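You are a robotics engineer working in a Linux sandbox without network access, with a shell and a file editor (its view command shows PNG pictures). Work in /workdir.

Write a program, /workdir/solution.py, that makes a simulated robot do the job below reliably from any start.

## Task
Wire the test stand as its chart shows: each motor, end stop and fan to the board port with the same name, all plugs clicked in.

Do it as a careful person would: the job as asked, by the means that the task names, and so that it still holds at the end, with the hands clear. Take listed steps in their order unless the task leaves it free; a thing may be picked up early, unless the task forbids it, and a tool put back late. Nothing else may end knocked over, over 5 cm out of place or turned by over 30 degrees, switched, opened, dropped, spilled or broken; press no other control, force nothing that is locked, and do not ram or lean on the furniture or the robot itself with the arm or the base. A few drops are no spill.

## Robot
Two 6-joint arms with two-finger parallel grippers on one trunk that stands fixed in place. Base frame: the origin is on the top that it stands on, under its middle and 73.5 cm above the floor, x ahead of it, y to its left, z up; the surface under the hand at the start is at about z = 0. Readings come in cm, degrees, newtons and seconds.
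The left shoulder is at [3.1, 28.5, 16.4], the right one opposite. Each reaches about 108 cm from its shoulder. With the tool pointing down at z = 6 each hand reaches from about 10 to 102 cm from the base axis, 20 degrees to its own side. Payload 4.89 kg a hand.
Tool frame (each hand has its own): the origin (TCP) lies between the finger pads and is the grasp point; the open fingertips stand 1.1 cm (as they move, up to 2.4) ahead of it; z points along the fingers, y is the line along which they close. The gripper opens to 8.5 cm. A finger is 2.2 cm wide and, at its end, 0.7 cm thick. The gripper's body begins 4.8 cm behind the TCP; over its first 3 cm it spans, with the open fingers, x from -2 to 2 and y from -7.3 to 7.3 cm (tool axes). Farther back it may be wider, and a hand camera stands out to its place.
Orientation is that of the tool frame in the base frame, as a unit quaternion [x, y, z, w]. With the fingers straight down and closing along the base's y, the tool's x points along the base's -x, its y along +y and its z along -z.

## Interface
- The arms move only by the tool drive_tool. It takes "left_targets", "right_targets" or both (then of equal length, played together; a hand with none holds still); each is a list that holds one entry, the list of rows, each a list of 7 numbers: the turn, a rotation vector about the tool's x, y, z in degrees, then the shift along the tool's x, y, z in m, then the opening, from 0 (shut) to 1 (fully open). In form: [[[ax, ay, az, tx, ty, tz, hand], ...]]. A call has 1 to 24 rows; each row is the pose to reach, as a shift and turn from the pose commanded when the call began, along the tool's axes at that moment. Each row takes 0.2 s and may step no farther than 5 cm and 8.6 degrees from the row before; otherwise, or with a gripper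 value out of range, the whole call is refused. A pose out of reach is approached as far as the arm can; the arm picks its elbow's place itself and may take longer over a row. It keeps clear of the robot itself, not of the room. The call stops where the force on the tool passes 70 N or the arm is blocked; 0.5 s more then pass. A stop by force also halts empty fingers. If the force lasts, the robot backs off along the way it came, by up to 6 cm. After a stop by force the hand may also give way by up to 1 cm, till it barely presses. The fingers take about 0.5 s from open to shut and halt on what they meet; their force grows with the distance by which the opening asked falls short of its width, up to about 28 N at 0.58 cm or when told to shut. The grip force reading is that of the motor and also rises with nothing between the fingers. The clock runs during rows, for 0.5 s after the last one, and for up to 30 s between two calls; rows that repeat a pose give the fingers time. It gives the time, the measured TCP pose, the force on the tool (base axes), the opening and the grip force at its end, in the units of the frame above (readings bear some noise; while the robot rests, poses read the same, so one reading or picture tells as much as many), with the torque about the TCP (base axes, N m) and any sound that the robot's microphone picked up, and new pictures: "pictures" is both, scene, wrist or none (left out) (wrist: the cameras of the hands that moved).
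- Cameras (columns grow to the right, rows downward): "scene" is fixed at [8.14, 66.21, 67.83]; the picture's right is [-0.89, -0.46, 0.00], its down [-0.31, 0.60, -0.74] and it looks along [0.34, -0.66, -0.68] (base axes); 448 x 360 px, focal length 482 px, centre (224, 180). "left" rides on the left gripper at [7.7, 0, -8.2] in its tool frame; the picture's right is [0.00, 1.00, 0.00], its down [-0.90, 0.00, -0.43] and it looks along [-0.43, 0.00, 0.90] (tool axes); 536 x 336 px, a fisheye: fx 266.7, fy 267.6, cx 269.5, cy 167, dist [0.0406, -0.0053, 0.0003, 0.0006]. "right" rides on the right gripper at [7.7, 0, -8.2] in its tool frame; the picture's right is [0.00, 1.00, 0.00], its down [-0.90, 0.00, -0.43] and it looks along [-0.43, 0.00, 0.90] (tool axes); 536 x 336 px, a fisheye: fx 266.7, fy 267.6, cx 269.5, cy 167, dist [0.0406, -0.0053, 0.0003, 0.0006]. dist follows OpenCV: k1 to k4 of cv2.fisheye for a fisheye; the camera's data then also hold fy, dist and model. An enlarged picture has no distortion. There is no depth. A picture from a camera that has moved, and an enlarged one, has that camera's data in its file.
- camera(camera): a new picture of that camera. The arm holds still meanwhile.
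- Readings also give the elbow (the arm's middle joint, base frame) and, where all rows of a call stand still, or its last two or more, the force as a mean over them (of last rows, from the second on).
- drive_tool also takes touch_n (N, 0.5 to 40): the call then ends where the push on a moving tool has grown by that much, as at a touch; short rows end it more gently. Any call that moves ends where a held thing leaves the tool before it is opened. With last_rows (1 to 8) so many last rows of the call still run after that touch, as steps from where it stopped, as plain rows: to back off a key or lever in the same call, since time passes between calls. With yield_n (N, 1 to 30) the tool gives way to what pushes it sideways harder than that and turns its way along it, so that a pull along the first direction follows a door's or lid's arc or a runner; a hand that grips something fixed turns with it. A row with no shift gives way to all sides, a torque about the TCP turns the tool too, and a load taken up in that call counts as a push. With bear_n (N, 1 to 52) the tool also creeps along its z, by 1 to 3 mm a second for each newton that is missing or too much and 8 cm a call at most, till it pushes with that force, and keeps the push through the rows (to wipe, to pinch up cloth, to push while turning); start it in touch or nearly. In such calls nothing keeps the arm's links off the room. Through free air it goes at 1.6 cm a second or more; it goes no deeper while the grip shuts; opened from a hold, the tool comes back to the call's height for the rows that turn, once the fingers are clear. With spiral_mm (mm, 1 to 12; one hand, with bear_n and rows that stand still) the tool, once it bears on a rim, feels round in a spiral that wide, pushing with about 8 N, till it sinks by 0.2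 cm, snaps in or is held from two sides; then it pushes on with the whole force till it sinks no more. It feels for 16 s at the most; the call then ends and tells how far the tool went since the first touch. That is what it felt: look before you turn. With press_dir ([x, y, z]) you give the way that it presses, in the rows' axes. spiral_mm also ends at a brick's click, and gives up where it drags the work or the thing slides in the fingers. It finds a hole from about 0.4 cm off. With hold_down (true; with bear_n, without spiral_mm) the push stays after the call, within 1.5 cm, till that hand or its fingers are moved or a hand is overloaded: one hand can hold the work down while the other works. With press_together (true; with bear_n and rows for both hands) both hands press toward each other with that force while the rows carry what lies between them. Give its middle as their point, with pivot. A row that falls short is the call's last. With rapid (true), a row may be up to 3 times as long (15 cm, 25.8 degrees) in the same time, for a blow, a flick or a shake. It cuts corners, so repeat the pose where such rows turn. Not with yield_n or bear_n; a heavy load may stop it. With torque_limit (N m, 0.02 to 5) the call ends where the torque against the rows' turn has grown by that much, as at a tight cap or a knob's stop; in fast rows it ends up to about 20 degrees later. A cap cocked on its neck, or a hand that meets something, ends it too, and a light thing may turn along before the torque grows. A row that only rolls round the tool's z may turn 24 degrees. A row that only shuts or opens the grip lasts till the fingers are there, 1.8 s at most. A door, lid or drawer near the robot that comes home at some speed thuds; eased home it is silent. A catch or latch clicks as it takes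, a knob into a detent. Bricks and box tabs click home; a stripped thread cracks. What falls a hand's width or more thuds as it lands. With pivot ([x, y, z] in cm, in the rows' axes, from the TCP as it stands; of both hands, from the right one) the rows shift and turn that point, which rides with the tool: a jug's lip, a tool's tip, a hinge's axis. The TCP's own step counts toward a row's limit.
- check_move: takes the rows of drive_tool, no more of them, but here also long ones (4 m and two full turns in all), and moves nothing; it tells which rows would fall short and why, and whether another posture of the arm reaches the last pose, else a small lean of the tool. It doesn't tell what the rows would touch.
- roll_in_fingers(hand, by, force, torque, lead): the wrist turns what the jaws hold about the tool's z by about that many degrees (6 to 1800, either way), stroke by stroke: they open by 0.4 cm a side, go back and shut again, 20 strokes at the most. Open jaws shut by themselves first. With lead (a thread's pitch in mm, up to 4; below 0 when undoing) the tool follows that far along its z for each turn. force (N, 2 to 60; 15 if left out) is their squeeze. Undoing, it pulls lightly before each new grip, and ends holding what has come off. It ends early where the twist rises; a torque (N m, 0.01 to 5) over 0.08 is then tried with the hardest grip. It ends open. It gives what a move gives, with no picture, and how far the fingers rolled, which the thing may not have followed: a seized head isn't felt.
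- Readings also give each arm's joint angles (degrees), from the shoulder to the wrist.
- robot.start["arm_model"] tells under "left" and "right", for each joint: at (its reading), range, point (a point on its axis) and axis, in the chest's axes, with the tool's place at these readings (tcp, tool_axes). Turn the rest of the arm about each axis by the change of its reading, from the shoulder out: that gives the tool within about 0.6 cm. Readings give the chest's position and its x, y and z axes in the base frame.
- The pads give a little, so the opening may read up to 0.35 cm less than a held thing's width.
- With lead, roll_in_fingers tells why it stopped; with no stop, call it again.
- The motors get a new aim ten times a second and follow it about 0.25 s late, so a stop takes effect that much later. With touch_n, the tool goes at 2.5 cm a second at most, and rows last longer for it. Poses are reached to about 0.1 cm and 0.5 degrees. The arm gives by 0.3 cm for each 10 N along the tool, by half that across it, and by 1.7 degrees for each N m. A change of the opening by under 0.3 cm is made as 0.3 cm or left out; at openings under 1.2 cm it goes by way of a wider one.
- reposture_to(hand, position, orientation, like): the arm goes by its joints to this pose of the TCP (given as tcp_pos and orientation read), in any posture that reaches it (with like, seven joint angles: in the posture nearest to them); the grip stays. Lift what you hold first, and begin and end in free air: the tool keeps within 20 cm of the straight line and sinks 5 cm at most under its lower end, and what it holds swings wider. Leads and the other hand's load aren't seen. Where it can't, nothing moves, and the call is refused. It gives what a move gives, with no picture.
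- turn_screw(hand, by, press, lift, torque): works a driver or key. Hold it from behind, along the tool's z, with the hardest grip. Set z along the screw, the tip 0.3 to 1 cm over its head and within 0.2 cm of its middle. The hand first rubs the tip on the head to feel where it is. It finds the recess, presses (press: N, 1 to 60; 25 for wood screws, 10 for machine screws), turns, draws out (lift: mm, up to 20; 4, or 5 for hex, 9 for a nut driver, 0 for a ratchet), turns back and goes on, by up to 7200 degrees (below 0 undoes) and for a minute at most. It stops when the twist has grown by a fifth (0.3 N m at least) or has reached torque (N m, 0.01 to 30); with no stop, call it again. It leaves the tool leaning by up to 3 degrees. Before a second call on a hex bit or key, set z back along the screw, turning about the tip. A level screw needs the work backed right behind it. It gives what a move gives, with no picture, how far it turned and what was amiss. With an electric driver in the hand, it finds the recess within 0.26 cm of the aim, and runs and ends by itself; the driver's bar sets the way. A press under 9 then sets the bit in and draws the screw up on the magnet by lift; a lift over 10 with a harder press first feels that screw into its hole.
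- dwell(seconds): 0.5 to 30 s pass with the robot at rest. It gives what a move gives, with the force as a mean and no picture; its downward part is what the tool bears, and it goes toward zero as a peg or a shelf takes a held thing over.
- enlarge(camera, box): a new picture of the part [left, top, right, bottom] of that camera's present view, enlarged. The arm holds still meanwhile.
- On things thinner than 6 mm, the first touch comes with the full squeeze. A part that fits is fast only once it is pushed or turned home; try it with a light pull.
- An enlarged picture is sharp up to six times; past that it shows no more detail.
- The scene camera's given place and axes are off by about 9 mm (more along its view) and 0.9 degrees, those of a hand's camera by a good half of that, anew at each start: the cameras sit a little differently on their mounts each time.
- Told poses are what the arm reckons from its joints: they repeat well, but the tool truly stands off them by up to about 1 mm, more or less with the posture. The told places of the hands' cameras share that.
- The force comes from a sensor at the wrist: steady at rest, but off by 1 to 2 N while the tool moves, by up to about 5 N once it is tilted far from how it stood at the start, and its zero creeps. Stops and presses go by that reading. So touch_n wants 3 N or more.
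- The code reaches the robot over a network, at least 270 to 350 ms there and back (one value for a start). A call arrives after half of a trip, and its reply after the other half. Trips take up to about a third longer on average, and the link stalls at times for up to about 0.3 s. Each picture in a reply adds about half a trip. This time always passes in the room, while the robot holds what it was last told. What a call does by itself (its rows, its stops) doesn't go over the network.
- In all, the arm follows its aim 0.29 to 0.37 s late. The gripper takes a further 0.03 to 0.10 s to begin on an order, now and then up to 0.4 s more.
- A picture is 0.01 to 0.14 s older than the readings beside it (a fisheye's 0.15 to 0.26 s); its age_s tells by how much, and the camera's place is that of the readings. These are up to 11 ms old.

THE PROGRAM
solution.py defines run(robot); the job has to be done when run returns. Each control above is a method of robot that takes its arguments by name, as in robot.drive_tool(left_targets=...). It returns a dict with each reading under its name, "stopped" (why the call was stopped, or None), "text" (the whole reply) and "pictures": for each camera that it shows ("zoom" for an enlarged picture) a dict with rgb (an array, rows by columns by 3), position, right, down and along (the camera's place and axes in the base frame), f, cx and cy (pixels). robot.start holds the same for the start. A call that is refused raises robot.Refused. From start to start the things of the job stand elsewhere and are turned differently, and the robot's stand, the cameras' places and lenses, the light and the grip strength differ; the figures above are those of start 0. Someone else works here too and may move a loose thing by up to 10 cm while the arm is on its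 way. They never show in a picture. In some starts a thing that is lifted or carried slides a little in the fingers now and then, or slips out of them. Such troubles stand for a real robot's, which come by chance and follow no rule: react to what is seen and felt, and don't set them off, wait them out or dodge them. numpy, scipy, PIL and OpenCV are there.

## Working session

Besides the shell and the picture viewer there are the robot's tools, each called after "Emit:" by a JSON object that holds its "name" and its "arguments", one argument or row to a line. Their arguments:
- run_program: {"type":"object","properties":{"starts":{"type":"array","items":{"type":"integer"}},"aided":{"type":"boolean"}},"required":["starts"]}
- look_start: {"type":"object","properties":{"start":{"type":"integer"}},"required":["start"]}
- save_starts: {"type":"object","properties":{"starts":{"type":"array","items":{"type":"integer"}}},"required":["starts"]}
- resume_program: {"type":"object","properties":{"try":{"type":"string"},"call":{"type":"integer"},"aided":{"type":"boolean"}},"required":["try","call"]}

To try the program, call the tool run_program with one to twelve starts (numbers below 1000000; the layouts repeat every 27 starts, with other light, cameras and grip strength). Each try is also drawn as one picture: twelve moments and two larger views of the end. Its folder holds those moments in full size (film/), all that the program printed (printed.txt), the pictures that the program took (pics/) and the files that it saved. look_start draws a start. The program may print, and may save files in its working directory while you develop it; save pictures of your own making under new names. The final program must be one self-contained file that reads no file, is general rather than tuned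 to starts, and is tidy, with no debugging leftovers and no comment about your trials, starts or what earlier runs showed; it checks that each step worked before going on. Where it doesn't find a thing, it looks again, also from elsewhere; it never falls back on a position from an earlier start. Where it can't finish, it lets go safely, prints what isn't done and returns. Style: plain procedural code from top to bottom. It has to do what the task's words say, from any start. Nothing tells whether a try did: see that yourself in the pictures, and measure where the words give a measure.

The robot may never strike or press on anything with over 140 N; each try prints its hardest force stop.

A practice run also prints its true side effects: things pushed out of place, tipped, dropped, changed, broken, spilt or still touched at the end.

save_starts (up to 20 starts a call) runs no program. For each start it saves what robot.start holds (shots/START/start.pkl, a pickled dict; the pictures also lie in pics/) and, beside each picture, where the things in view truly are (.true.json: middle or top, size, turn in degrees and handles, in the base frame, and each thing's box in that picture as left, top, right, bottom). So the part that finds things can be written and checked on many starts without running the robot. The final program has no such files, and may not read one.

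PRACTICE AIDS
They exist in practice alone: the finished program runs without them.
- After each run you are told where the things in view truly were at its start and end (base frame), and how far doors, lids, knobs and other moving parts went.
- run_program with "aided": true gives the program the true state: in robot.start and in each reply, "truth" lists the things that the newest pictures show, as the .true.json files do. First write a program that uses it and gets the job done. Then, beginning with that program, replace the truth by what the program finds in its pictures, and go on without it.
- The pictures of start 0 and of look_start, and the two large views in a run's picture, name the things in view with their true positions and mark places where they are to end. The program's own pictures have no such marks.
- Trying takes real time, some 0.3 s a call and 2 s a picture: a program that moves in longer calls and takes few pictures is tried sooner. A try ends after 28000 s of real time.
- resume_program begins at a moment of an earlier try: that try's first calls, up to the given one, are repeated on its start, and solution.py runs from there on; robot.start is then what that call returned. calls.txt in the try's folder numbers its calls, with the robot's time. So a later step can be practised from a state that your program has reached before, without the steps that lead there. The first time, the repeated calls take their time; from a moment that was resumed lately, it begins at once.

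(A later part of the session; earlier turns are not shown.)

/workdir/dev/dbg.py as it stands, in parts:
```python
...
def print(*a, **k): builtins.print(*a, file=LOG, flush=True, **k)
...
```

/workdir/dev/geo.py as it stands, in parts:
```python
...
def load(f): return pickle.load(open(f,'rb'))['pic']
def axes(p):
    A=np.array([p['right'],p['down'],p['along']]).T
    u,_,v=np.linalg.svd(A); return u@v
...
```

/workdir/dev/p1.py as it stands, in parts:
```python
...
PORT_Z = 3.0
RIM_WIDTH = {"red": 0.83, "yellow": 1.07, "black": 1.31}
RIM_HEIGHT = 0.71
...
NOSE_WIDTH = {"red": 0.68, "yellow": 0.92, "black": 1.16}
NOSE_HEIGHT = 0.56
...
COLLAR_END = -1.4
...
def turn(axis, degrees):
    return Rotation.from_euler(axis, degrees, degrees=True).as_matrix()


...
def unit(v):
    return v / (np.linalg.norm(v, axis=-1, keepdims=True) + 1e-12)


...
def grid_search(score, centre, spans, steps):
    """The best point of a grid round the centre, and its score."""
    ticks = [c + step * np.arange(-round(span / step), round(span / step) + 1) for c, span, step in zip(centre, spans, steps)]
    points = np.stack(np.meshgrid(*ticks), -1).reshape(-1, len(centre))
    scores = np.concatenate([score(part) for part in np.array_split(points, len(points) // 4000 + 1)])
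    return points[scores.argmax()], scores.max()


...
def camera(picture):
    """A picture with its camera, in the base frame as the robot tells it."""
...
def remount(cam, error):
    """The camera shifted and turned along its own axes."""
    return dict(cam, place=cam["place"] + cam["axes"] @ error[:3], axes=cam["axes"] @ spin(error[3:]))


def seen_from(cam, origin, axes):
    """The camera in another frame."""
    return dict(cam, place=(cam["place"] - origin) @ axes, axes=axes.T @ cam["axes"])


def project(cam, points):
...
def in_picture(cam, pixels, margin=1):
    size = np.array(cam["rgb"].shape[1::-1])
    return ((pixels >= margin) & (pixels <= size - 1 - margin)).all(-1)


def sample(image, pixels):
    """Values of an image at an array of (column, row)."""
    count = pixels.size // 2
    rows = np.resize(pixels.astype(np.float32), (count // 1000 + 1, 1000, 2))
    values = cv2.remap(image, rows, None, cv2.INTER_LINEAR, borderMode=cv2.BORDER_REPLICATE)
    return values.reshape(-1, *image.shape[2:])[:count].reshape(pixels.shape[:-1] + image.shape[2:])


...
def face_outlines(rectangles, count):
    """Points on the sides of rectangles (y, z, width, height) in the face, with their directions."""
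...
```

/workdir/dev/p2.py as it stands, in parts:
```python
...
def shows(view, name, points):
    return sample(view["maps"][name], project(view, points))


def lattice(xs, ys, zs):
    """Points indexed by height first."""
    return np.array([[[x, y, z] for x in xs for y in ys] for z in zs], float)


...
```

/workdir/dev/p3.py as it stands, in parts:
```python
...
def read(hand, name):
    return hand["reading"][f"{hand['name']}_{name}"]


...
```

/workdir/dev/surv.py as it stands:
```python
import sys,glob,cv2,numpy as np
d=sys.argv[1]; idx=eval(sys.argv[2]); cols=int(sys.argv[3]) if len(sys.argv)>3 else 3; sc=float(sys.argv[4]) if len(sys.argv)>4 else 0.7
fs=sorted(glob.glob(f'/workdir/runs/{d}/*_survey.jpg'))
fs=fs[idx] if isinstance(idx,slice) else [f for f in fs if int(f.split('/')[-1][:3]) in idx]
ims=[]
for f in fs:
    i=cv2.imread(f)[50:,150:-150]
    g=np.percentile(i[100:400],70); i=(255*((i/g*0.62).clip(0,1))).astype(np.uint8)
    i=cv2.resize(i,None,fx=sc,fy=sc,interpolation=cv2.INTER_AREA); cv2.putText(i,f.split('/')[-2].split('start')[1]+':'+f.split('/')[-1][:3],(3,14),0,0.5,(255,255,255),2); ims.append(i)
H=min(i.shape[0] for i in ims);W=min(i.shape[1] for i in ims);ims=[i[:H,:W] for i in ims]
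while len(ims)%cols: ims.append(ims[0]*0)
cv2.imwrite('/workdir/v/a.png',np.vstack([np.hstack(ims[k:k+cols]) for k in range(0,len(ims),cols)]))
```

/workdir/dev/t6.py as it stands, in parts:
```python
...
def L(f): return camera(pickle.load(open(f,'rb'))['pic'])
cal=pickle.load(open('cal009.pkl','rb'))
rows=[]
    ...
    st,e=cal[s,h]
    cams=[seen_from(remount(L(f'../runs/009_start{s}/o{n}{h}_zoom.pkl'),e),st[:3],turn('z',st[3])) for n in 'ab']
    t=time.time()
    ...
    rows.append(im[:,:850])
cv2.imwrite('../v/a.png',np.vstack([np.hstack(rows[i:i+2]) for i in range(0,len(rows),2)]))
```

View /workdir/v/a.png

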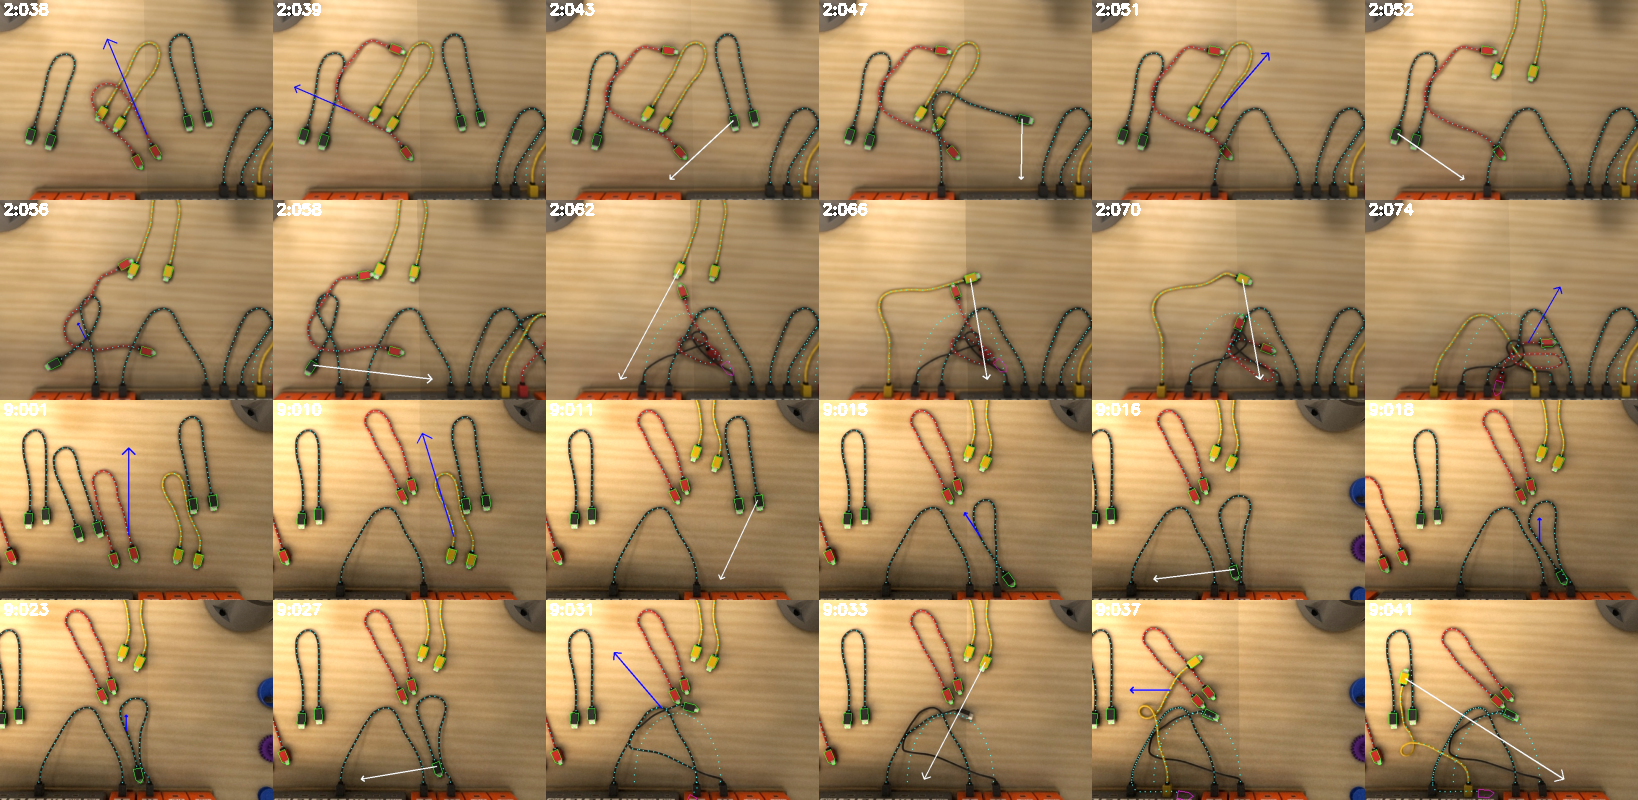

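```bash
cd /workdir; for s in 5 17 22; do echo == $s; python3 dev/lg.py 015_start$s | grep -v calib | sed -E 's/^(#[0-9]+) -?[0-9.]+ ([0-9.]+:\[[^]]*\]>[-0-9.]+ )+/\1 /' | cut -c1-130 | awk '{k=$2 $3 $4; if (NR>1 && $NF=="XX" && prev=="XX") {n++; if (n>2) {skip++; next}} else {if (skip) print "  (" skip " more XX)"; skip=0; n=0}; prev=$NF; print}'; done
```

```text
== 5
#1 D [-19 11 -24] [-28 11 -24] w0.27
#2 D [-9 14 -14] [-26 22 -14] w0.27
#3 Pb [-6 5 2] 16.4 w1.41 0.82:11!snap
#7 Pb [-6 2 -44] 1.6 w1.41 0.78:10!snap
#11 Pb [-9 29 4] 4.8 w1.41 0.90:11!snap
#15 Pb [-10 25 74] 21.2 w1.41 0.76:10!snap
#19 D [-30 26 -59] [-33 29 -34] w0.27
#20 D [-25 25 -53] [-25 28 -28] w0.27
#21 Py [-21 26 -30] 25.8 w1.41 0.75:14!snap
#25 D [-19 19 88] [-19 22 138] w0.27
#26 Py [-18 19 -85] 8.0 w1.41 0.87:12!snap
#30 Pr [-24 8 -52] 11.2 w1.41 0.83:15!snap
#34 Pr [-16 19 62] 30.4 w1.41 0.74:8!snap
#38 D [-26 -14 9] [-38 -17 9] w0.27
#39 Pb [-14 -9 14] -1.6 w1.41 0.85:11!snap
#43 Pb [-10 -14 -55] -16.4 w1.41 0.76:9!snap
#47 D [-11 -19 11] [-27 -10 11] w0.27
#48 Pb [-13 -28 8] -21.2 w1.41 0.82:9!snap
#52 D [-13 -20 -5] [-16 -23 -5] w0.27
#53 D [-12 -21 -6] [-15 -21 -6] w0.27
#54 D [-11 -24 22] [-14 -24 22] w0.21 touch@-11.8,-24.0,3.2 XX
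#55 D [-13 -25 14] [-16 -25 14] w0.21 touch@-13.8,-24.7,3.2 XX
#56 D [-15 -25 -8] [-17 -22 -58] w0.27 touch@-15.8,-23.7,3.3 XX
  (1 more XX)
#58 D [-11 -20 -12] [-14 -20 -12] w0.27
#59 D [-10 -24 18] [-13 -24 18] w0.21 touch@-10.0,-23.7,3.3 XX
#60 D [-12 -24 20] [-15 -24 20] w0.17 XX
#61 D [-11 -21 -7] [-14 -21 -7] w0.27
#62 D [-14 -25 12] [-17 -27 12] w0.21 touch@-13.8,-25.6,3.3 XX
#63 D [-8 -23 20] [-11 -23 20] touch@-7.6,-22.9,2.7 w0.0 XX
#64 Pb [-3 -22 4] -4.8 w1.41 touch@-4.5,-21.4,4.5 touch@-4.5,-21.4,4.6 touch@-4.5,-21.5,2.8 XX
  (9 more XX)
#78 D [-11 -20 -6] [-23 -23 -31] w0.27
#79 D [-16 -22 -25] [-26 -22 -25] w0.23
#80 Py [-24 -9 30] -8.0 w1.41 0.00:-1 0.15:0 0.14:9 0.15:14 0.14:23 0.14:29 0.18:37 0.12:-1 touch@-24.5,-9.4,3.9 XX
#84 D [-25 -1 -80] [-25 2 -80] w0.21
#85 D [-27 1 -38] [-30 4 -13] w0.27
#86 D [-28 7 -60] [-28 10 -60] w0.27
#87 D [-30 7 -33] [-33 10 -8] w0.27
#88 Py [-26 5 -17] -8.0 w1.41 -0.03:-1 0.16:2 0.30:5 0.35:9 0.45:16 0.59:20 0.59:26 0.61:31 0.68:35 0.69:1 XX
#92 D [-14 3 -82] [-11 -3 -107] w0.27
#93 D [-11 -3 63] [-17 -3 13] w0.27
#94 Py [-14 -1 43] -25.8 w1.41 0.86:8!snap
#98 Py [-15 -21 46] -8.0 touch@-16.1,-21.9,3.8 w0.0 XX
#100 Py [-16 -24 -65] -8.0 touch@-16.2,-22.8,3.8 w0.0 XX
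#102 Py [-14 -21 35] -8.0 w1.41  stopped in row 2 (left hand): the held thing left the @-14.7,-21.4,7.0 XX
  (3 more XX)
#109 D [-14 -20 -45] [-14 -23 -95] w0.23
#110 D [-12 -21 -46] [-12 -24 -71] w0.23
#111 D [-20 -21 25] [-20 -18 75] w0.27
#112 D [-20 -18 46] [-17 -18 71] w0.32
#113 Py [-15 -25 3] -8.0 w1.2 XX
#115 Py [-15 -24 3] -8.0 w1.2 XX
#117
#118 D [-18 -24 -19] [-26 -27 6] w0.4 touch@-19.1,-24.4,3.3 XX
#119 D [-28 -6 -6] [-28 -9 -6] w0.27
#120 Pr [-25 -10 -7] -30.4 w1.41 0.01:1 0.01:7 0.01:12 0.02:19 0.02:2 XX
#124 D [-28 -10 12] [-25 -10 12] w0.21
#125 Pr [-25 -17 -48] -11.2 w1.41 0.85:18!snap
#129 Pr [-14 -3 114] -30.4 w1.45 0.01:-3 0.06:3 0.06:8 0.06:16 0.06:1 XX
#133 D [-10 2 47] [-19 2 22] w0.0 XX
#134 D [-12 0 51] [-21 0 26] w0.0 XX
  (16 more XX)
missing [-4.8, -8.0, -30.4]
== 17
#1 D [-16 6 -28] [-27 12 -28] w0.27
#2 D [-15 12 -21] [-27 16 -21] w0.27
#3 Pb [-14 28 8] 1.6 w1.41 0.94:12!snap
#7 D [-15 -9 8] [-15 -12 8] touch@-14.9,-8.7,3.6 w0.0 XX
#8 D [-18 -9 -1] [-17 -12 -1] touch@-18.2,-9.2,3.6 w0.0 XX
#9 D [-20 -9 -30] [-20 -4 -5] touch@-19.9,-8.7,3.3 w0.0 XX
  (3 more XX)
#13 D [-14 -5 8] [-11 4 8] w0.27
#14 D [-29 6 -11] [-23 8 -11] w0.27
#15 D [-28 8 -1] [-25 6 -51] w0.27
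#16 D [-28 10 107] [-26 7 57] w0.27
#17 D [-24 4 -4] [-22 1 -29] w0.27
#18 Pb [-14 26 90] 16.4 w1.41 0.73:10!snap
#22 D [-20 18 -56] [-28 21 -31] w0.27
#23 D [-55 22 -54] [-49 22 -29] w0.0 XX
#24 D [-54 23 -58] [-48 23 -33] w0.0 XX
#25 D [-54 21 -57] [-48 23 -32] w0.0 XX
#26
#27 D [-54 19 -54] [-46 19 -29] w0.0 XX
#28 D [-52 18 -54] [-45 19 -29] w0.0 XX
#29 D [-55 22 -54] [-49 22 -29] w0.0 XX
  (1 more XX)
#31
#32 D [-54 19 -54] [-46 19 -29] w0.0 XX
#33
#34
#35
#36
#37
#38
#39
#40
#41
#42
#43
#44
#45 Pb [-12 7 -22] 21.2 w1.48 XX
#47 D [-19 21 44] [-17 27 19] w0.23
#48 D [-17 25 61] [-19 21 36] w0.27
#49 D [-19 21 40] [-17 27 15] w0.23
#50 D [-18 23 65] [-20 19 40] w0.27
#51 D [-18 20 37] [-17 26 12] w0.27
#52 D [-17 25 54] [-19 20 29] w0.27
#53 D [-20 19 44] [-20 25 19] touch@-20.2,18.7,2.7 w0.0 XX
#54 D [-22 17 41] [-22 25 16] touch@-21.5,17.5,3.6 w0.0 XX
#55 D [-27 18 49] [-32 21 49] touch@-27.1,17.9,2.4 w0.19 XX
  (1 more XX)
#57 D [-16 15 -79] [-13 21 -29] w0.27
#58 D [-12 18 -72] [-15 19 -22] w0.19 XX
#59 D [-13 19 -62] [-16 21 -12] w0.27
#60 D [-15 20 -50] [-18 20 1] w0.27
#61 Py [-12 18 -18] 25.8 w1.41 0.89:12!snap
#65 D [-22 20 70] [-19 22 120] w0.23
#66 D [-20 25 -75] [-18 28 -25] w0.23
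#67 Py [-17 17 -105] 8.0 w1.44 0.04:1 0.32:3 0.34:7 0.42:12 0.48:18 0.52:25 0.65:27 0.66:34 0.68:-1 XX
#71 D [-19 16 -27] [-22 16 -27] touch@-18.9,15.5,2.4 w1.25 XX
#72 Py [-19 16 -27] 8.0 w1.22 XX
  (4 more XX)
#82 D [-20 21 4] [-17 21 4] w0.27
#83 D [-17 21 4] [-20 19 4] w0.27
#84 Pr [-16 20 3] 11.2 w1.41 0.03:2 0.10:5 0.10:13 0.10:18 0.10:27 0.12:33 0.12:2 XX
#88 Pr [-15 18 -12] 11.2 w1.41 0.83:23!snap
#92 Pr [-4 23 26] 30.4 w1.41 0.87:10!snap
#96 D [-7 -6 -11] [-29 -17 -36] w0.27
#97 Pb [-12 -3 14] -1.6 w1.41 0.89:7!snap
#101 Pb [-24 -18 -90] -16.4 w1.41 0.72:10!snap
#105 D [-10 -20 -20] [-27 -22 5] w0.27
#106 D [-12 -18 -10] [-24 -17 40] w0.27
#107 Pb [-17 -26 -2] -4.8 w1.41 0.91:14!snap
#111 Pb [-20 -25 -86] -21.2 w1.41 0.82:12!snap
#115 D [-22 -15 23] [-22 -18 23] w0.27
#116 D [-23 -18 20] [-26 -19 20] w0.27
#117 D [-22 -23 64] [-19 -23 14] w0.27
#118 Py [-16 -22 27] -25.8 w1.41 0.70:16!snap
#122 D [-19 -17 49] [-22 -17 49] w0.27
#123 D [-21 -17 86] [-21 -20 36] w0.27
#124 Py [-19 -17 75] -8.0 w1.41 0.79:9!snap
#128 D [-17 -11 12] [-23 -6 -13] touch@-17.1,-10.8,2.4 w0.19 XX
#129 D [-19 -11 13] [-23 -19 -12] touch@-18.9,-11.4,2.4 w0.27 touch@-20.9,-14.9,3.3 XX
#130 D [-18 -14 6] [-23 -15 -19] w0.23
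#131 Pr [-19 -17 -22] -30.4 w1.41 0.61:12!snap
#135 Pr [-19 -16 88] -11.2 w1.41 0.77:11!snap
missing [8.0, 4.8, 21.2]
== 22
#1 D [-12 12 20] [-27 9 -5] w0.27
#2 Pb [-5 6 6] 16.4 w1.4 0.89:18!snap
#6 D [-6 5 -30] [-11 7 -30] w0.27
#7 Pb [-7 4 -42] 1.6 w1.4 0.79:14!snap
#11 D [-17 18 13] [-27 18 13] w0.27
#12 Pb [-18 30 4] 21.2 w1.4 0.88:20!snap
#16 D [-8 25 72] [-11 25 22] w0.27
#17 Pb [-7 30 72] 4.8 w1.4 0.02:1 0.07:6 0.07:15 0.00:1 XX
#21 D [-4 30 -1] [-14 38 -26] w0.0 XX
#22 Pb [-8 30 1] 4.8 w1.21 XX
  (10 more XX)
#41 D [-14 27 -85] [-15 24 -85] w0.2
#42 Pb [-14 29 54] 4.8 w1.21 XX
#44 Pb [-15 28 58] 4.8 w1.25 XX
#46 D [-11 36 64] [-11 33 14] w0.0 XX
  (4 more XX)
#55 D [-26 21 -16] [-29 21 -16] w0.27
#56 D [-29 21 -15] [-29 24 -15] w0.27
#57 Py [-24 23 -14] 25.8 w1.4 -0.01:1 0.06:6 0.06:14 0.06:20 0.07:2 XX
#61 Py [-23 17 -12] 8.0 w1.4 0.78:10!snap
#65 Py [-22 22 100] 25.8 w1.4 0.78:18!snap
#69 D [-22 9 10] [-22 6 10] w0.27
#70 D [-22 3 17] [-25 3 17] w0.27
#71 D [-25 6 -1] [-28 6 -1] w0.27
#72 D [-26 4 12] [-29 2 12] w0.27
#73 D [-27 6 0] [-27 9 -25] w0.27
#74 Pr [-24 8 -18] 30.4 w1.4 0.81:12!snap
#78 Pr [-23 15 -116] 11.2 w1.4 0.95:10!snap
#82 D [-11 -11 17] [-26 -11 17] w0.27
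#83 D [-13 -15 22] [-25 -12 -28] w0.27
#84 Pb [-14 -6 7] -16.4 w1.4 0.86:13!snap
#88 Pb [-14 -2 60] -1.6 w1.4 0.87:12!snap
#92 D [-24 -16 -123] [-31 -17 -123] w0.27
#93 Pb [-13 -27 35] -4.8 w1.4 0.81:12!snap
#97 Pb [-14 -26 -75] -21.2 short@-9.8,-26.9,20.5 w1.4 0.04:-0 0.27:4 0.33:8 0.41:13 0.45:17 0.56:20 0.56:28 0.69:29 0.72:34 0.74:4
#101 Pb [-14 -25 -68] -21.2 short@-10.1,-24.9,25.5 w1.4 -0.02:-0 0.18:2 0.25:7 0.31:12 0.32:18 0.40:25 0.40:28 0.52:32 0.53:4 XX
#105 D [-15 -18 -81] [-12 -18 -56] w0.2
#106 Pb [-7 -23 -34] -21.2 w1.4 0.83:30!snap
#110 D [-18 -20 0] [-21 -19 0] w0.27
#111 Py [-15 -19 2] -8.0 w1.4 0.89:11!snap
#115 Py [-13 -22 -44] -25.8 w1.4 0.84:11!snap
#119 D [-25 -14 -114] [-28 -16 -114] w0.2
#120 D [-31 -16 -139] [-34 -16 -139] w0.27
#121 D [-28 -15 -119] [-31 -15 -119] w0.27
#122 D [-34 -15 41] [-35 -12 41] w0.27
#123 Pr [-26 -10 -2] -11.2 w1.4 0.90:16!snap
#127 Pr [-18 -17 -124] -30.4 w1.4 short@-18.9,-28.3,6.6 XX
#129 Pr [-19 -17 -102] -30.4 w1.4 short@-19.4,-27.8,6.6 XX
#131 Pr [-19 -18 -92] -30.4 w1.4 short@-19.6,-27.7,6.8 XX
  (1 more XX)
#135 D [-18 -14 44] [-21 -14 94] w0.2
#136 Pr [-20 -18 -82] -30.4 w1.4 short@-21.3,-26.9,6.6 XX
#138 Pr [-20 -19 -82] -30.4 w1.4 short@-21.2,-27.0,6.7 XX
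#140 Pr [-20 -19 -82] -30.4 w1.4 short@-21.0,-27.0,6.6 XX
  (2 more XX)
#146 D [-20 -14 50] [-21 -11 100] w0.2
#147 Pr [-21 -15 -74] -30.4 w1.44 short@-21.9,-26.0,6.8 XX
#149 Pr [-21 -15 -74] -30.4 w1.4 short@-22.0,-26.1,6.7 XX
#151 Pr [-21 -15 -75] -30.4 w1.4 short@-22.0,-26.1,6.6 XX
  (4 more XX)
#161
missing [4.8, -30.4]
```

```bash
cd /workdir/dev; cat > t9.py <<'E'
import pickle,sys,time
exec(open('p1.py').read()+open('p2.py').read())
def L(f): return camera(pickle.load(open(f,'rb'))['pic'])
cal=pickle.load(open('cal009.pkl','rb'))
rows=[]
xs=np.arange(-38,1,0.15); ys=np.arange(-37,37,0.15)
g=np.stack(np.meshgrid(xs,ys,[0.2],indexing='ij'),-1)[:,:,0]
for s in sorted({k[0] for k in cal}):
    im=np.zeros(g.shape,np.uint8)
    for h in ('left','right'):
        st,e=cal[s,h]
        for n in 'ab':
            cam=seen_from(remount(L(f'../runs/009_start{s}/o{n}{h}_zoom.pkl'),e),st[:3],turn('z',st[3]))
            px=project(cam,g); m=in_picture(cam,px)&(g[...,1]*np.sign(cam['place'][1])>=0)
            v=sample(cv2.GaussianBlur(cam['rgb'],(0,0),0.6),px).astype(np.float32)
            if m.sum(): im[m]=(v[m]/np.percentile(v[m],70)*170).clip(0,255)
    im=im[:,:,::-1].copy(); cv2.putText(im,str(s),(3,14),0,0.5,(255,255,255),2)
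    for y in (-30.4,-25.8,-21.2,-16.4,-11.2,-8,-4.8,-1.6):
        for k in (1,-1): cv2.circle(im,(int((k*y+37)/0.15),255),2,(255,255,255),-1)
    rows.append(im)
cv2.imwrite('../v/a.png',np.vstack([np.hstack(rows[i:i+3]) for i in range(0,len(rows),3)]))
E
python3 t9.py
```

```text
(no output)
```

View /workdir/v/a.png

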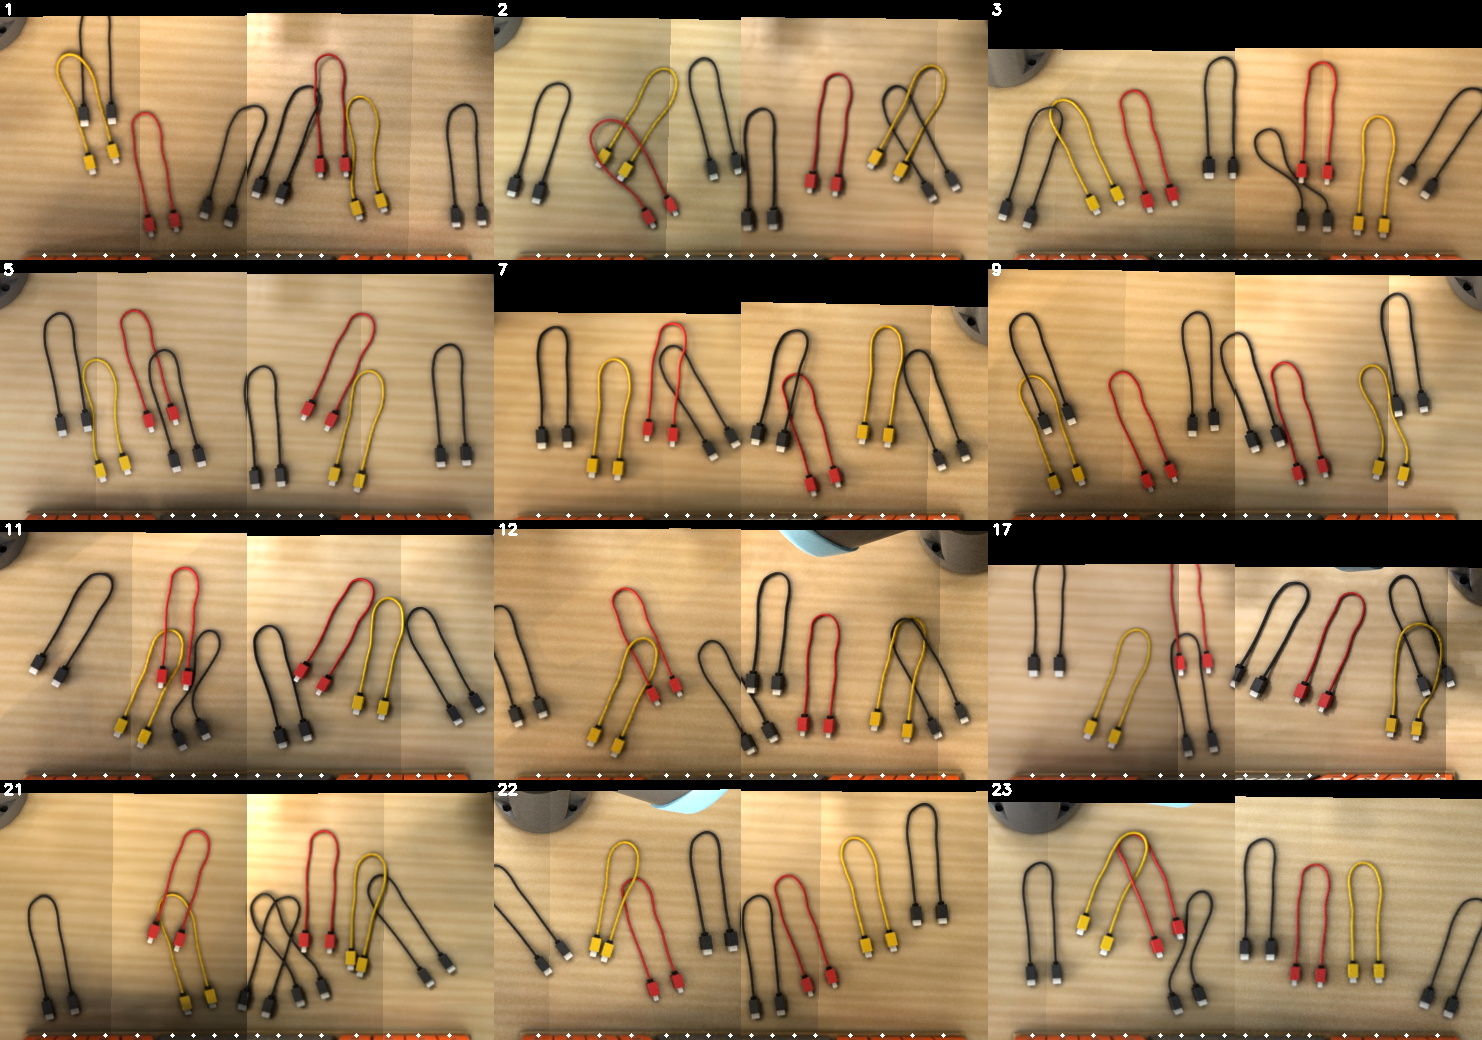

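```bash
cd /workdir/dev; cat > t10.py <<'E'
import pickle,glob,sys,cv2,numpy as np,re
ims=[]
for f in sorted(glob.glob(f'../runs/{sys.argv[1]}_start*/*_in.pkl')):
    d=pickle.load(open(f,'rb'))
    if d['ok']: continue
    n=int(f.split('/')[-1][:3]); h=pickle.load(open(f.replace(f'{n:03d}_in',f'{n-1:03d}_hand'),'rb'))
    col=[]
    for e in (h,d):
        i=e['cam']['rgb'][20:380,170:366,::-1].astype(np.float32); i=(255*(i/np.percentile(i,97)).clip(0,1)**0.75).astype(np.uint8); col.append(i)
    i=np.vstack(col); cv2.putText(i,f.split('start')[1][:-7],(3,14),0,0.5,(0,255,255),2); ims.append(i)
ims=[cv2.resize(i,None,fx=0.62,fy=0.62,interpolation=cv2.INTER_AREA) for i in ims]
print(len(ims),e['cam']['rgb'].shape)
cv2.imwrite('../v/a.png',np.hstack(ims[:14]))
E
python3 t10.py 015
```

```text
13 (536, 536, 3)
```

View /workdir/v/a.png

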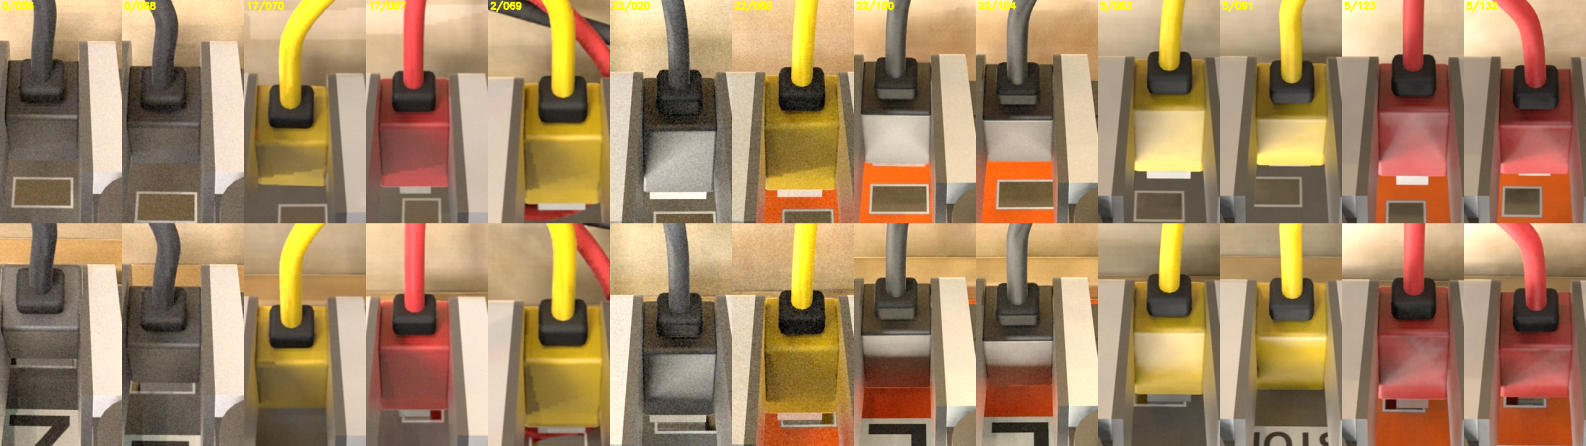

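```bash
cd /workdir/dev; cat > t11.py <<'E'
import pickle,glob,sys
exec(open('p1.py').read()+open('p2.py').read())
def box(x0,x1,hy,hz):
    c=np.array([[x,y,z] for x in (x0,x1) for y in (-hy,hy) for z in (-hz,hz)])
    return [(c[i],c[j]) for i in range(8) for j in range(i) if (c[i]!=c[j]).sum()==1]
ims=[]
fs=sorted(glob.glob('../runs/015_start5/*_hand.pkl'))
for f in (fs[0],fs[4],fs[6]):
    d=pickle.load(open(f,'rb')); cam=d['cam']; place,axes=d['tool']; c=place+axes@d['grip'][0]
    i=cam['rgb'][:,:,::-1].astype(np.float32); i=(255*(i/np.percentile(i,97)).clip(0,1)**0.75).astype(np.uint8)
    i=cv2.resize(i,None,fx=2,fy=2,interpolation=cv2.INTER_CUBIC)
    for a,b in box(-1,1,.7,.6)+box(-1.4,-1,.38,.32)+box(1,1.9,NOSE_WIDTH[d['colour']]/2,.28)+[(p+[0,d['y'],3]-c,q+[0,d['y'],3]-c) for p,q in box(0,0.001,RIM_WIDTH[d['colour']]/2,RIM_HEIGHT/2)]:
        for t in np.linspace(0,1,9):
            p=(project(cam,c+a+t*(b-a))+.5)*2-.5; cv2.circle(i,tuple(p.round().astype(int)),1,(0,255,0),-1)
    ims.append(i[60:760,340:740]); print(c,d['y'],cam['place']-c)
cv2.imwrite('../v/a.png',np.hstack(ims))
E
python3 t11.py
```

```text
[-3.23414109 16.4462643   2.9803355 ] 16.4 [-10.54660514  -0.25873742   8.81525715]
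[-3.19663892 25.76851938  3.04924848] 25.8 [-10.50123519  -0.21277098   8.894444  ]
[-3.20987274 11.1274093   3.12880437] 11.2 [-10.5808067   -0.29524522   8.79180686]
```

View /workdir/v/a.png

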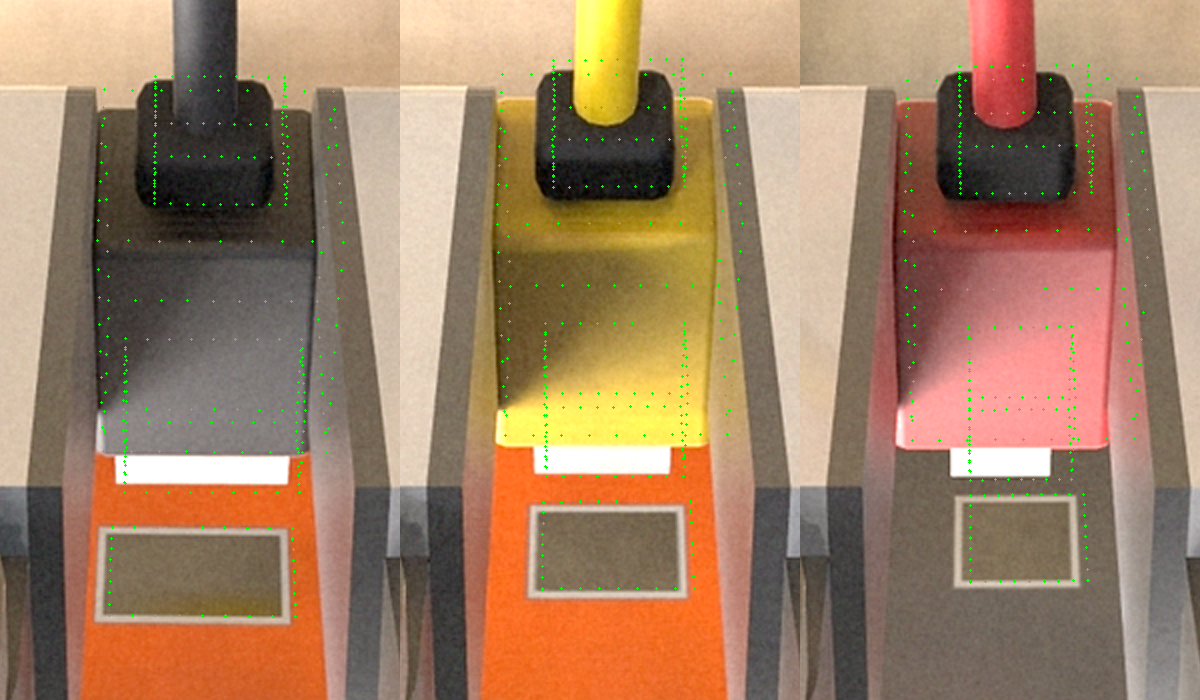

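```bash
cd /workdir/dev; cat > p2b.py <<'E'


# ---------------------------------------------------------------- the plug in the hand

def edge_maps(cam):
    """How strongly each pixel is a level edge, an upright edge, and the far edge of something white."""
    logs = np.log(cv2.GaussianBlur(cam["rgb"].astype(np.float32), (0, 0), 1.2) + 12)
    down = cv2.GaussianBlur(cv2.Sobel(logs, cv2.CV_32F, 0, 1) / 8, (0, 1), 4)
    right = cv2.GaussianBlur(cv2.Sobel(logs, cv2.CV_32F, 1, 0) / 8, (1, 0), 0, sigmaY=3)
    return [s / (s + 0.04) for s in (np.linalg.norm(down, axis=2), np.linalg.norm(right, axis=2), np.maximum(-down[..., 2], 0))]


D = dict(rb=-0.955, ft=0.955, rt=-1.0, nose=1.8, cb=-0.36, ct=0.39, cw=0.39, bw=0.7, nw=0.0)


def held_score(cam, maps, colour, poses):
    """How well the edges of a plug fit at each (x, y, z, pitch)."""
    level, upright, white = maps
    half = NOSE_WIDTH[colour] / 2 + D['nw']
    terms = ((level, 1.0, lattice([D['rb']], (-0.56, -0.5, 0.5, 0.56), [-0.6])),
             (level, 0.6, lattice([D['rt']], (-0.5, -0.25, 0, 0.25, 0.5), [0.6])),
             (level, 1.2, lattice([D['ft']], (-0.55, -0.25, 0, 0.25, 0.55), [0.6])),
             (level, 0.5, lattice([COLLAR_END], (-0.27, 0.27), [D['cb']])),
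             (level, 0.5, lattice([-1.0], (-0.2, 0, 0.2), [D['ct']])),
             (white, 1.0, lattice([D['nose']], (0.12 - half, 0, half - 0.12), [NOSE_HEIGHT / 2])),
             (upright, 0.6, lattice([-1.25], (-D['cw'], D['cw']), (-0.15, 0, 0.15))),
             (upright, 0.8, lattice((-0.7, -0.3, 0.1, 0.5), (-D['bw'], D['bw']), [0.55])),
             (upright, 0.6, lattice((1.55, 1.7), (-half, half), [NOSE_HEIGHT / 2])))
    pitches = turn("y", poses[:, 3:]).transpose(0, 2, 1)
    return sum(weight * sample(image, project(cam, poses[:, None, :3] + points.reshape(-1, 3) @ pitches)).mean(1)
               for image, weight, points in terms) / sum(term[1] for term in terms)


def fit_held(cam, colour, centre):
    """The (x, y, z, pitch) of the plug between the fingers, and how well it fits."""
    maps = edge_maps(cam)
    sight = unit(centre - cam["place"])
    ways = np.array([[*np.cross(sight, [0, 1, 0]), 0], [0, 1, 0, 0], [0, 0, 0, 1], [*sight, 0]])

    def score(steps):
        offsets = steps @ ways
        return held_score(cam, maps, colour, offsets + [*centre, 0]) - 0.01 * ((offsets / [0.3, 0.5, 0.6, 25]) ** 2).sum(1)

    step, _ = grid_search(score, [0, 0, 0, 0], [0.9, 0.3, 32, 0], [0.03, 0.03, 2, 1])
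    step, _ = grid_search(score, step, [0.06, 0.03, 4, 0.6], [0.015, 0.015, 1, 0.075])
    pose = step @ ways + [*centre, 0]
    return pose, held_score(cam, maps, colour, pose[None])[0]


def fit_port(cam, colour, port):
    """The middle of a port's light rim, and how well it shows."""
    blue = np.log(cv2.GaussianBlur(cam["rgb"][..., 2].astype(np.float32), (0, 0), 1.0) + 12)
    points, _, outward = face_outlines([(port, PORT_Z, RIM_WIDTH[colour], RIM_HEIGHT)], 7)

    def score(steps):
        rim, inner, outer = (sample(blue, project(cam, steps[:, None] + points + d * outward)) for d in (0, -0.08, 0.08))
        return np.clip(rim - np.maximum(inner, outer), 0, 0.3).mean(1) / 0.3

    step, _ = grid_search(score, [0, 0, 0], [0, 0.5, 0.5], [1, 0.02, 0.02])
    step, quality = grid_search(score, step, [0, 0.02, 0.02], [1, 0.005, 0.005])
    return step + [0, port, PORT_Z], quality
E
cat > t12.py <<'E'
import pickle,glob,sys,time
exec(open('p1.py').read()+open('p2.py').read()+open('p2b.py').read())
np.set_printoptions(suppress=True,precision=2,linewidth=170)
S=[]
for f in sorted(glob.glob('../runs/015_start*/*_hand.pkl')):
    d=pickle.load(open(f,'rb')); n=int(f.split('/')[-1][:3]); ok=pickle.load(open(f.replace(f'{n:03d}_hand',f'{n+1:03d}_in'),'rb'))['ok']
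    place,axes=d['tool']; c=place+axes@d['grip'][0]
    S.append((f,d,c,ok))
t=time.time()
P=[fit_held(d['cam'],d['colour'],c) for f,d,c,ok in S]; print(len(S),(time.time()-t)/len(S))
if len(sys.argv)>1:
    M=[edge_maps(d['cam']) for f,d,c,ok in S]
    for it in range(3):
        for k in D:
            v0=D[k]; r=[]
            for dv in np.arange(-.15,.151,.01):
                D[k]=v0+dv; r.append(sum(held_score(d['cam'],m,d['colour'],p[0][None])[0] for (f,d,c,ok),m,p in zip(S,M,P) if ok))
            D[k]=round(v0+np.arange(-.15,.151,.01)[np.argmax(r)],3) if k!='bw' or it<0 else v0
        P=[fit_held(d['cam'],d['colour'],c) for f,d,c,ok in S]
        print(D,np.median([p[0]-[*c,0] for (f,d,c,ok),p in zip(S,P) if ok],0),np.mean([p[1] for p in P]))
else:
  for (f,d,c,ok),(p,q) in zip(S,P):
    s,sq=fit_port(d['cam'],d['colour'],d['y'])
    print(f.split('start')[1][:-9],d['colour'][0],'ok' if ok else 'XX',p-[*c,0],round(q,2),s[1:]-[d['y'],3],round(sq,2))
E
python3 t12.py cal
```

```text
99 0.13778998394205114
{'rb': np.float64(-0.935), 'ft': np.float64(0.965), 'rt': np.float64(-1.0), 'nose': np.float64(1.79), 'cb': np.float64(-0.39), 'ct': np.float64(0.49), 'cw': np.float64(0.4), 'bw': 0.7, 'nw': np.float64(0.0)} [ 0.14 -0.07 -0.02  2.  ] 0.7731016
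{'rb': np.float64(-0.935), 'ft': np.float64(0.965), 'rt': np.float64(-0.99), 'nose': np.float64(1.79), 'cb': np.float64(-0.4), 'ct': np.float64(0.49), 'cw': np.float64(0.4), 'bw': 0.7, 'nw': np.float64(0.0)} [ 0.15 -0.07 -0.03  2.  ] 0.77579945
{'rb': np.float64(-0.935), 'ft': np.float64(0.965), 'rt': np.float64(-0.99), 'nose': np.float64(1.79), 'cb': np.float64(-0.4), 'ct': np.float64(0.49), 'cw': np.float64(0.4), 'bw': 0.7, 'nw': np.float64(0.0)} [ 0.15 -0.07 -0.03  2.  ] 0.77579945
```

```bash
cd /workdir/dev; sed -i 's/^D = dict.*/D = dict(rb=-0.935, ft=0.965, rt=-0.99, nose=1.79, cb=-0.4, ct=0.49, cw=0.4, bw=0.7, nw=0.0)/' p2b.py; python3 t12.py | awk '{ if ($3=="XX" || NR%2==0) print }'
```

```text
0/005 b ok [ 0.28 -0.18 -0.14  1.  ] 0.8 [-0.09  0.  ] 1.0
0/014 b ok [ 0.2  -0.16 -0.11  1.  ] 0.8 [-0.09 -0.01] 0.92
0/027 y ok [ 0.22 -0.16 -0.09  1.  ] 0.79 [-0.09  0.03] 1.0
0/035 r ok [ 0.14 -0.16 -0.06  1.  ] 0.82 [-0.09  0.02] 1.0
0/051 b ok [ 0.2   0.15 -0.11  1.  ] 0.83 [ 0.06 -0.  ] 1.0
0/055 b XX [  0.21   0.17   0.26 -24.  ] 0.61 [0.07 0.06] 1.0
0/067 b XX [ 0.52  0.18  0.29 -5.  ] 0.58 [0.09 0.06] 1.0
0/076 b ok [ 0.17  0.2  -0.14 -1.  ] 0.82 [0.08 0.  ] 1.0
0/095 y ok [ 0.2   0.18 -0.11  1.  ] 0.79 [ 0.06 -0.02] 1.0
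0/103 r ok [ 0.17  0.16 -0.03  2.  ] 0.8 [0.07 0.03] 1.0
17/005 b ok [ 0.11 -0.18  0.01  2.  ] 0.77 [-0.04  0.1 ] 0.78
17/063 y ok [ 0.17 -0.16 -0.02  3.  ] 0.77 [-0.08  0.04] 1.0
17/069 y XX [-0.09 -0.17  0.26 13.  ] 0.59 [-0.09  0.02] 1.0
17/086 r XX [ 0.21 -0.16 -0.1   1.  ] 0.76 [-0.09  0.06] 1.0
17/094 r ok [ 0.19 -0.18 -0.12  1.  ] 0.8 [-0.09 -0.  ] 1.0
17/103 b ok [0.1  0.09 0.01 2.  ] 0.82 [0.07 0.02] 0.9
17/113 b ok [ 0.09  0.1  -0.01  4.  ] 0.8 [ 0.09 -0.02] 1.0
17/126 y ok [0.22 0.1  0.04 2.  ] 0.81 [0.07 0.04] 1.0
17/137 r ok [ 0.24  0.11 -0.06  2.  ] 0.79 [0.07 0.04] 1.0
2/008 b ok [ 0.23 -0.16 -0.06  1.  ] 0.77 [-0.08  0.08] 0.99
2/016 b ok [ 0.4  -0.15 -0.22  0.  ] 0.79 [-0.09 -0.01] 1.0
2/027 y ok [ 0.18 -0.15 -0.01  2.  ] 0.77 [-0.08  0.  ] 1.0
2/036 r ok [ 0.34 -0.17 -0.17  0.  ] 0.76 [-0.09  0.05] 1.0
2/049 b ok [ 0.19  0.15 -0.12  1.  ] 0.77 [0.05 0.06] 1.0
2/060 b ok [ 0.11  0.12 -0.1   1.  ] 0.77 [0.04 0.02] 1.0
2/068 y XX [ 0.28  0.18 -0.13  1.  ] 0.77 [0.05 0.  ] 1.0
22/004 b ok [ 0.07 -0.24 -0.03  2.  ] 0.76 [-0.07  0.05] 0.99
22/014 b ok [ 0.1  -0.21  0.    2.  ] 0.78 [-0.07  0.04] 0.9
22/019 b XX [ 0.1  -0.24  0.01  2.  ] 0.77 [-0.08  0.07] 0.93
22/059 y XX [ 0.2  -0.25 -0.11  1.  ] 0.75 [-0.09 -0.  ] 1.0
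22/067 y ok [ 0.17 -0.22 -0.02  2.  ] 0.77 [-0.11 -0.01] 1.0
22/080 r ok [ 0.01 -0.26  0.01  2.  ] 0.75 [-0.09  0.02] 1.0
22/090 b ok [0.12 0.09 0.03 2.  ] 0.76 [0.06 0.05] 1.0
22/099 b XX [-0.06  0.1   0.16  9.  ] 0.74 [ 0.04 -0.02] 1.0
22/103 b XX [ 0.19  0.09  0.11 13.  ] 0.72 [0.09 0.06] 0.93
22/108 b ok [0.11 0.07 0.01 5.  ] 0.75 [0.06 0.  ] 1.0
22/117 y ok [-0.01  0.06 -0.01  2.  ] 0.79 [ 0.04 -0.02] 1.0
5/005 b ok [ 0.04 -0.07  0.05  2.  ] 0.8 [-0.09  0.01] 1.0
5/013 b ok [ 0.02 -0.11  0.02  2.  ] 0.81 [-0.1   0.03] 1.0
5/023 y ok [ 0.18 -0.07 -0.02  1.  ] 0.8 [-0.09  0.04] 1.0
5/032 r ok [ 0.17 -0.12 -0.03  1.  ] 0.8 [-0.11  0.01] 1.0
5/041 b ok [ 0.09  0.24 -0.01  2.  ] 0.8 [0.07 0.08] 0.76
5/050 b ok [-0.03  0.26  0.08  2.  ] 0.8 [0.05 0.02] 0.75
5/082 y XX [0.01 0.25 0.01 2.  ] 0.78 [0.06 0.02] 1.0
5/090 y XX [ 0.16  0.25  0.08 10.  ] 0.73 [0.11 0.04] 0.78
5/122 r XX [ 0.16  0.27 -0.03 -1.  ] 0.83 [0.05 0.02] 1.0
5/131 r XX [0.3  0.3  0.02 8.  ] 0.78 [0.05 0.02] 1.0
9/008 b ok [ 0.17 -0.09 -0.02  2.  ] 0.78 [-0.11  0.06] 1.0
9/029 b ok [ 0.16 -0.1  -0.05  3.  ] 0.64 [-0.09  0.06] 1.0
9/043 y ok [ 0.14 -0.07  0.06  2.  ] 0.77 [-0.09  0.04] 1.0
9/053 r ok [ 0.14 -0.09 -0.07  0.  ] 0.74 [-0.1   0.02] 1.0
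9/062 b ok [ 0.07  0.15 -0.03  2.  ] 0.78 [0.04 0.08] 0.79
9/073 b ok [0.21 0.15 0.03 4.  ] 0.78 [0.05 0.04] 1.0
9/082 y ok [0.1  0.11 0.02 2.  ] 0.78 [0.02 0.  ] 1.0
9/095 r ok [0.1  0.15 0.   2.  ] 0.77 [0.03 0.03] 1.0
```

```bash
cd /workdir; python3 dev/surv.py 015_start17 '[1,2,3,7,18,22,23,33]' 4 0.6; python3 dev/lg.py 015_start17 3 3 f;  python3 dev/lg.py 015_start17 23 23 f; python3 dev/lg.py 015_start17 33 33 f
```

```text
#3 t=100 b [-22 5 -20] [-23 10 -14] | b [-14 28 8] [-14 32 8] | b [-38 -3 -95] [-59 24 129]? | r [-15 15 -36] [-23 12 -40] | y [-7 28 -10] [-7 24 -8] 1.6 0.0:[-14 28]>1.6 2.0:[-14 32]>16.4 9.2:[-38 -3]>16.4 12.0:[-59 24]>1.6 Pb [-14 28 8] 1.6 w1.41 0.08:2 0.21:4 0.25:10 0.45:12 0.77:11 0.94:12!snap 0.94:-1
#23 t=519 b [-12 7 -22] [-14 2 10] | b [-2 4 20] [-3 -7 -15] | b [-38 -3 -90] [-58 25 126]? | r [-23 14 -33] [-21 16 -34] | r [-18 0 30] [-16 -3 32] | y [-16 23 35] [-12 12 -25] 4.8 4.0:[-58 25]>4.8 9.2:[-38 -3]>21.2 D [-55 22 -54] [-49 22 -29] w0.0 XX
#33 t=790 b [-14 2 10] [-12 7 -22] | b [-3 -7 -15] [-2 4 20] | b [-38 -3 -92] [-62 22 135]? | r [-24 14 -32] [-21 16 -35] | r [-18 0 28] [-16 -3 32] | y [-16 23 36] [-12 12 -25] 4.8 10.4:[-38 -3]>21.2 12.0:[-62 22]>4.8
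```

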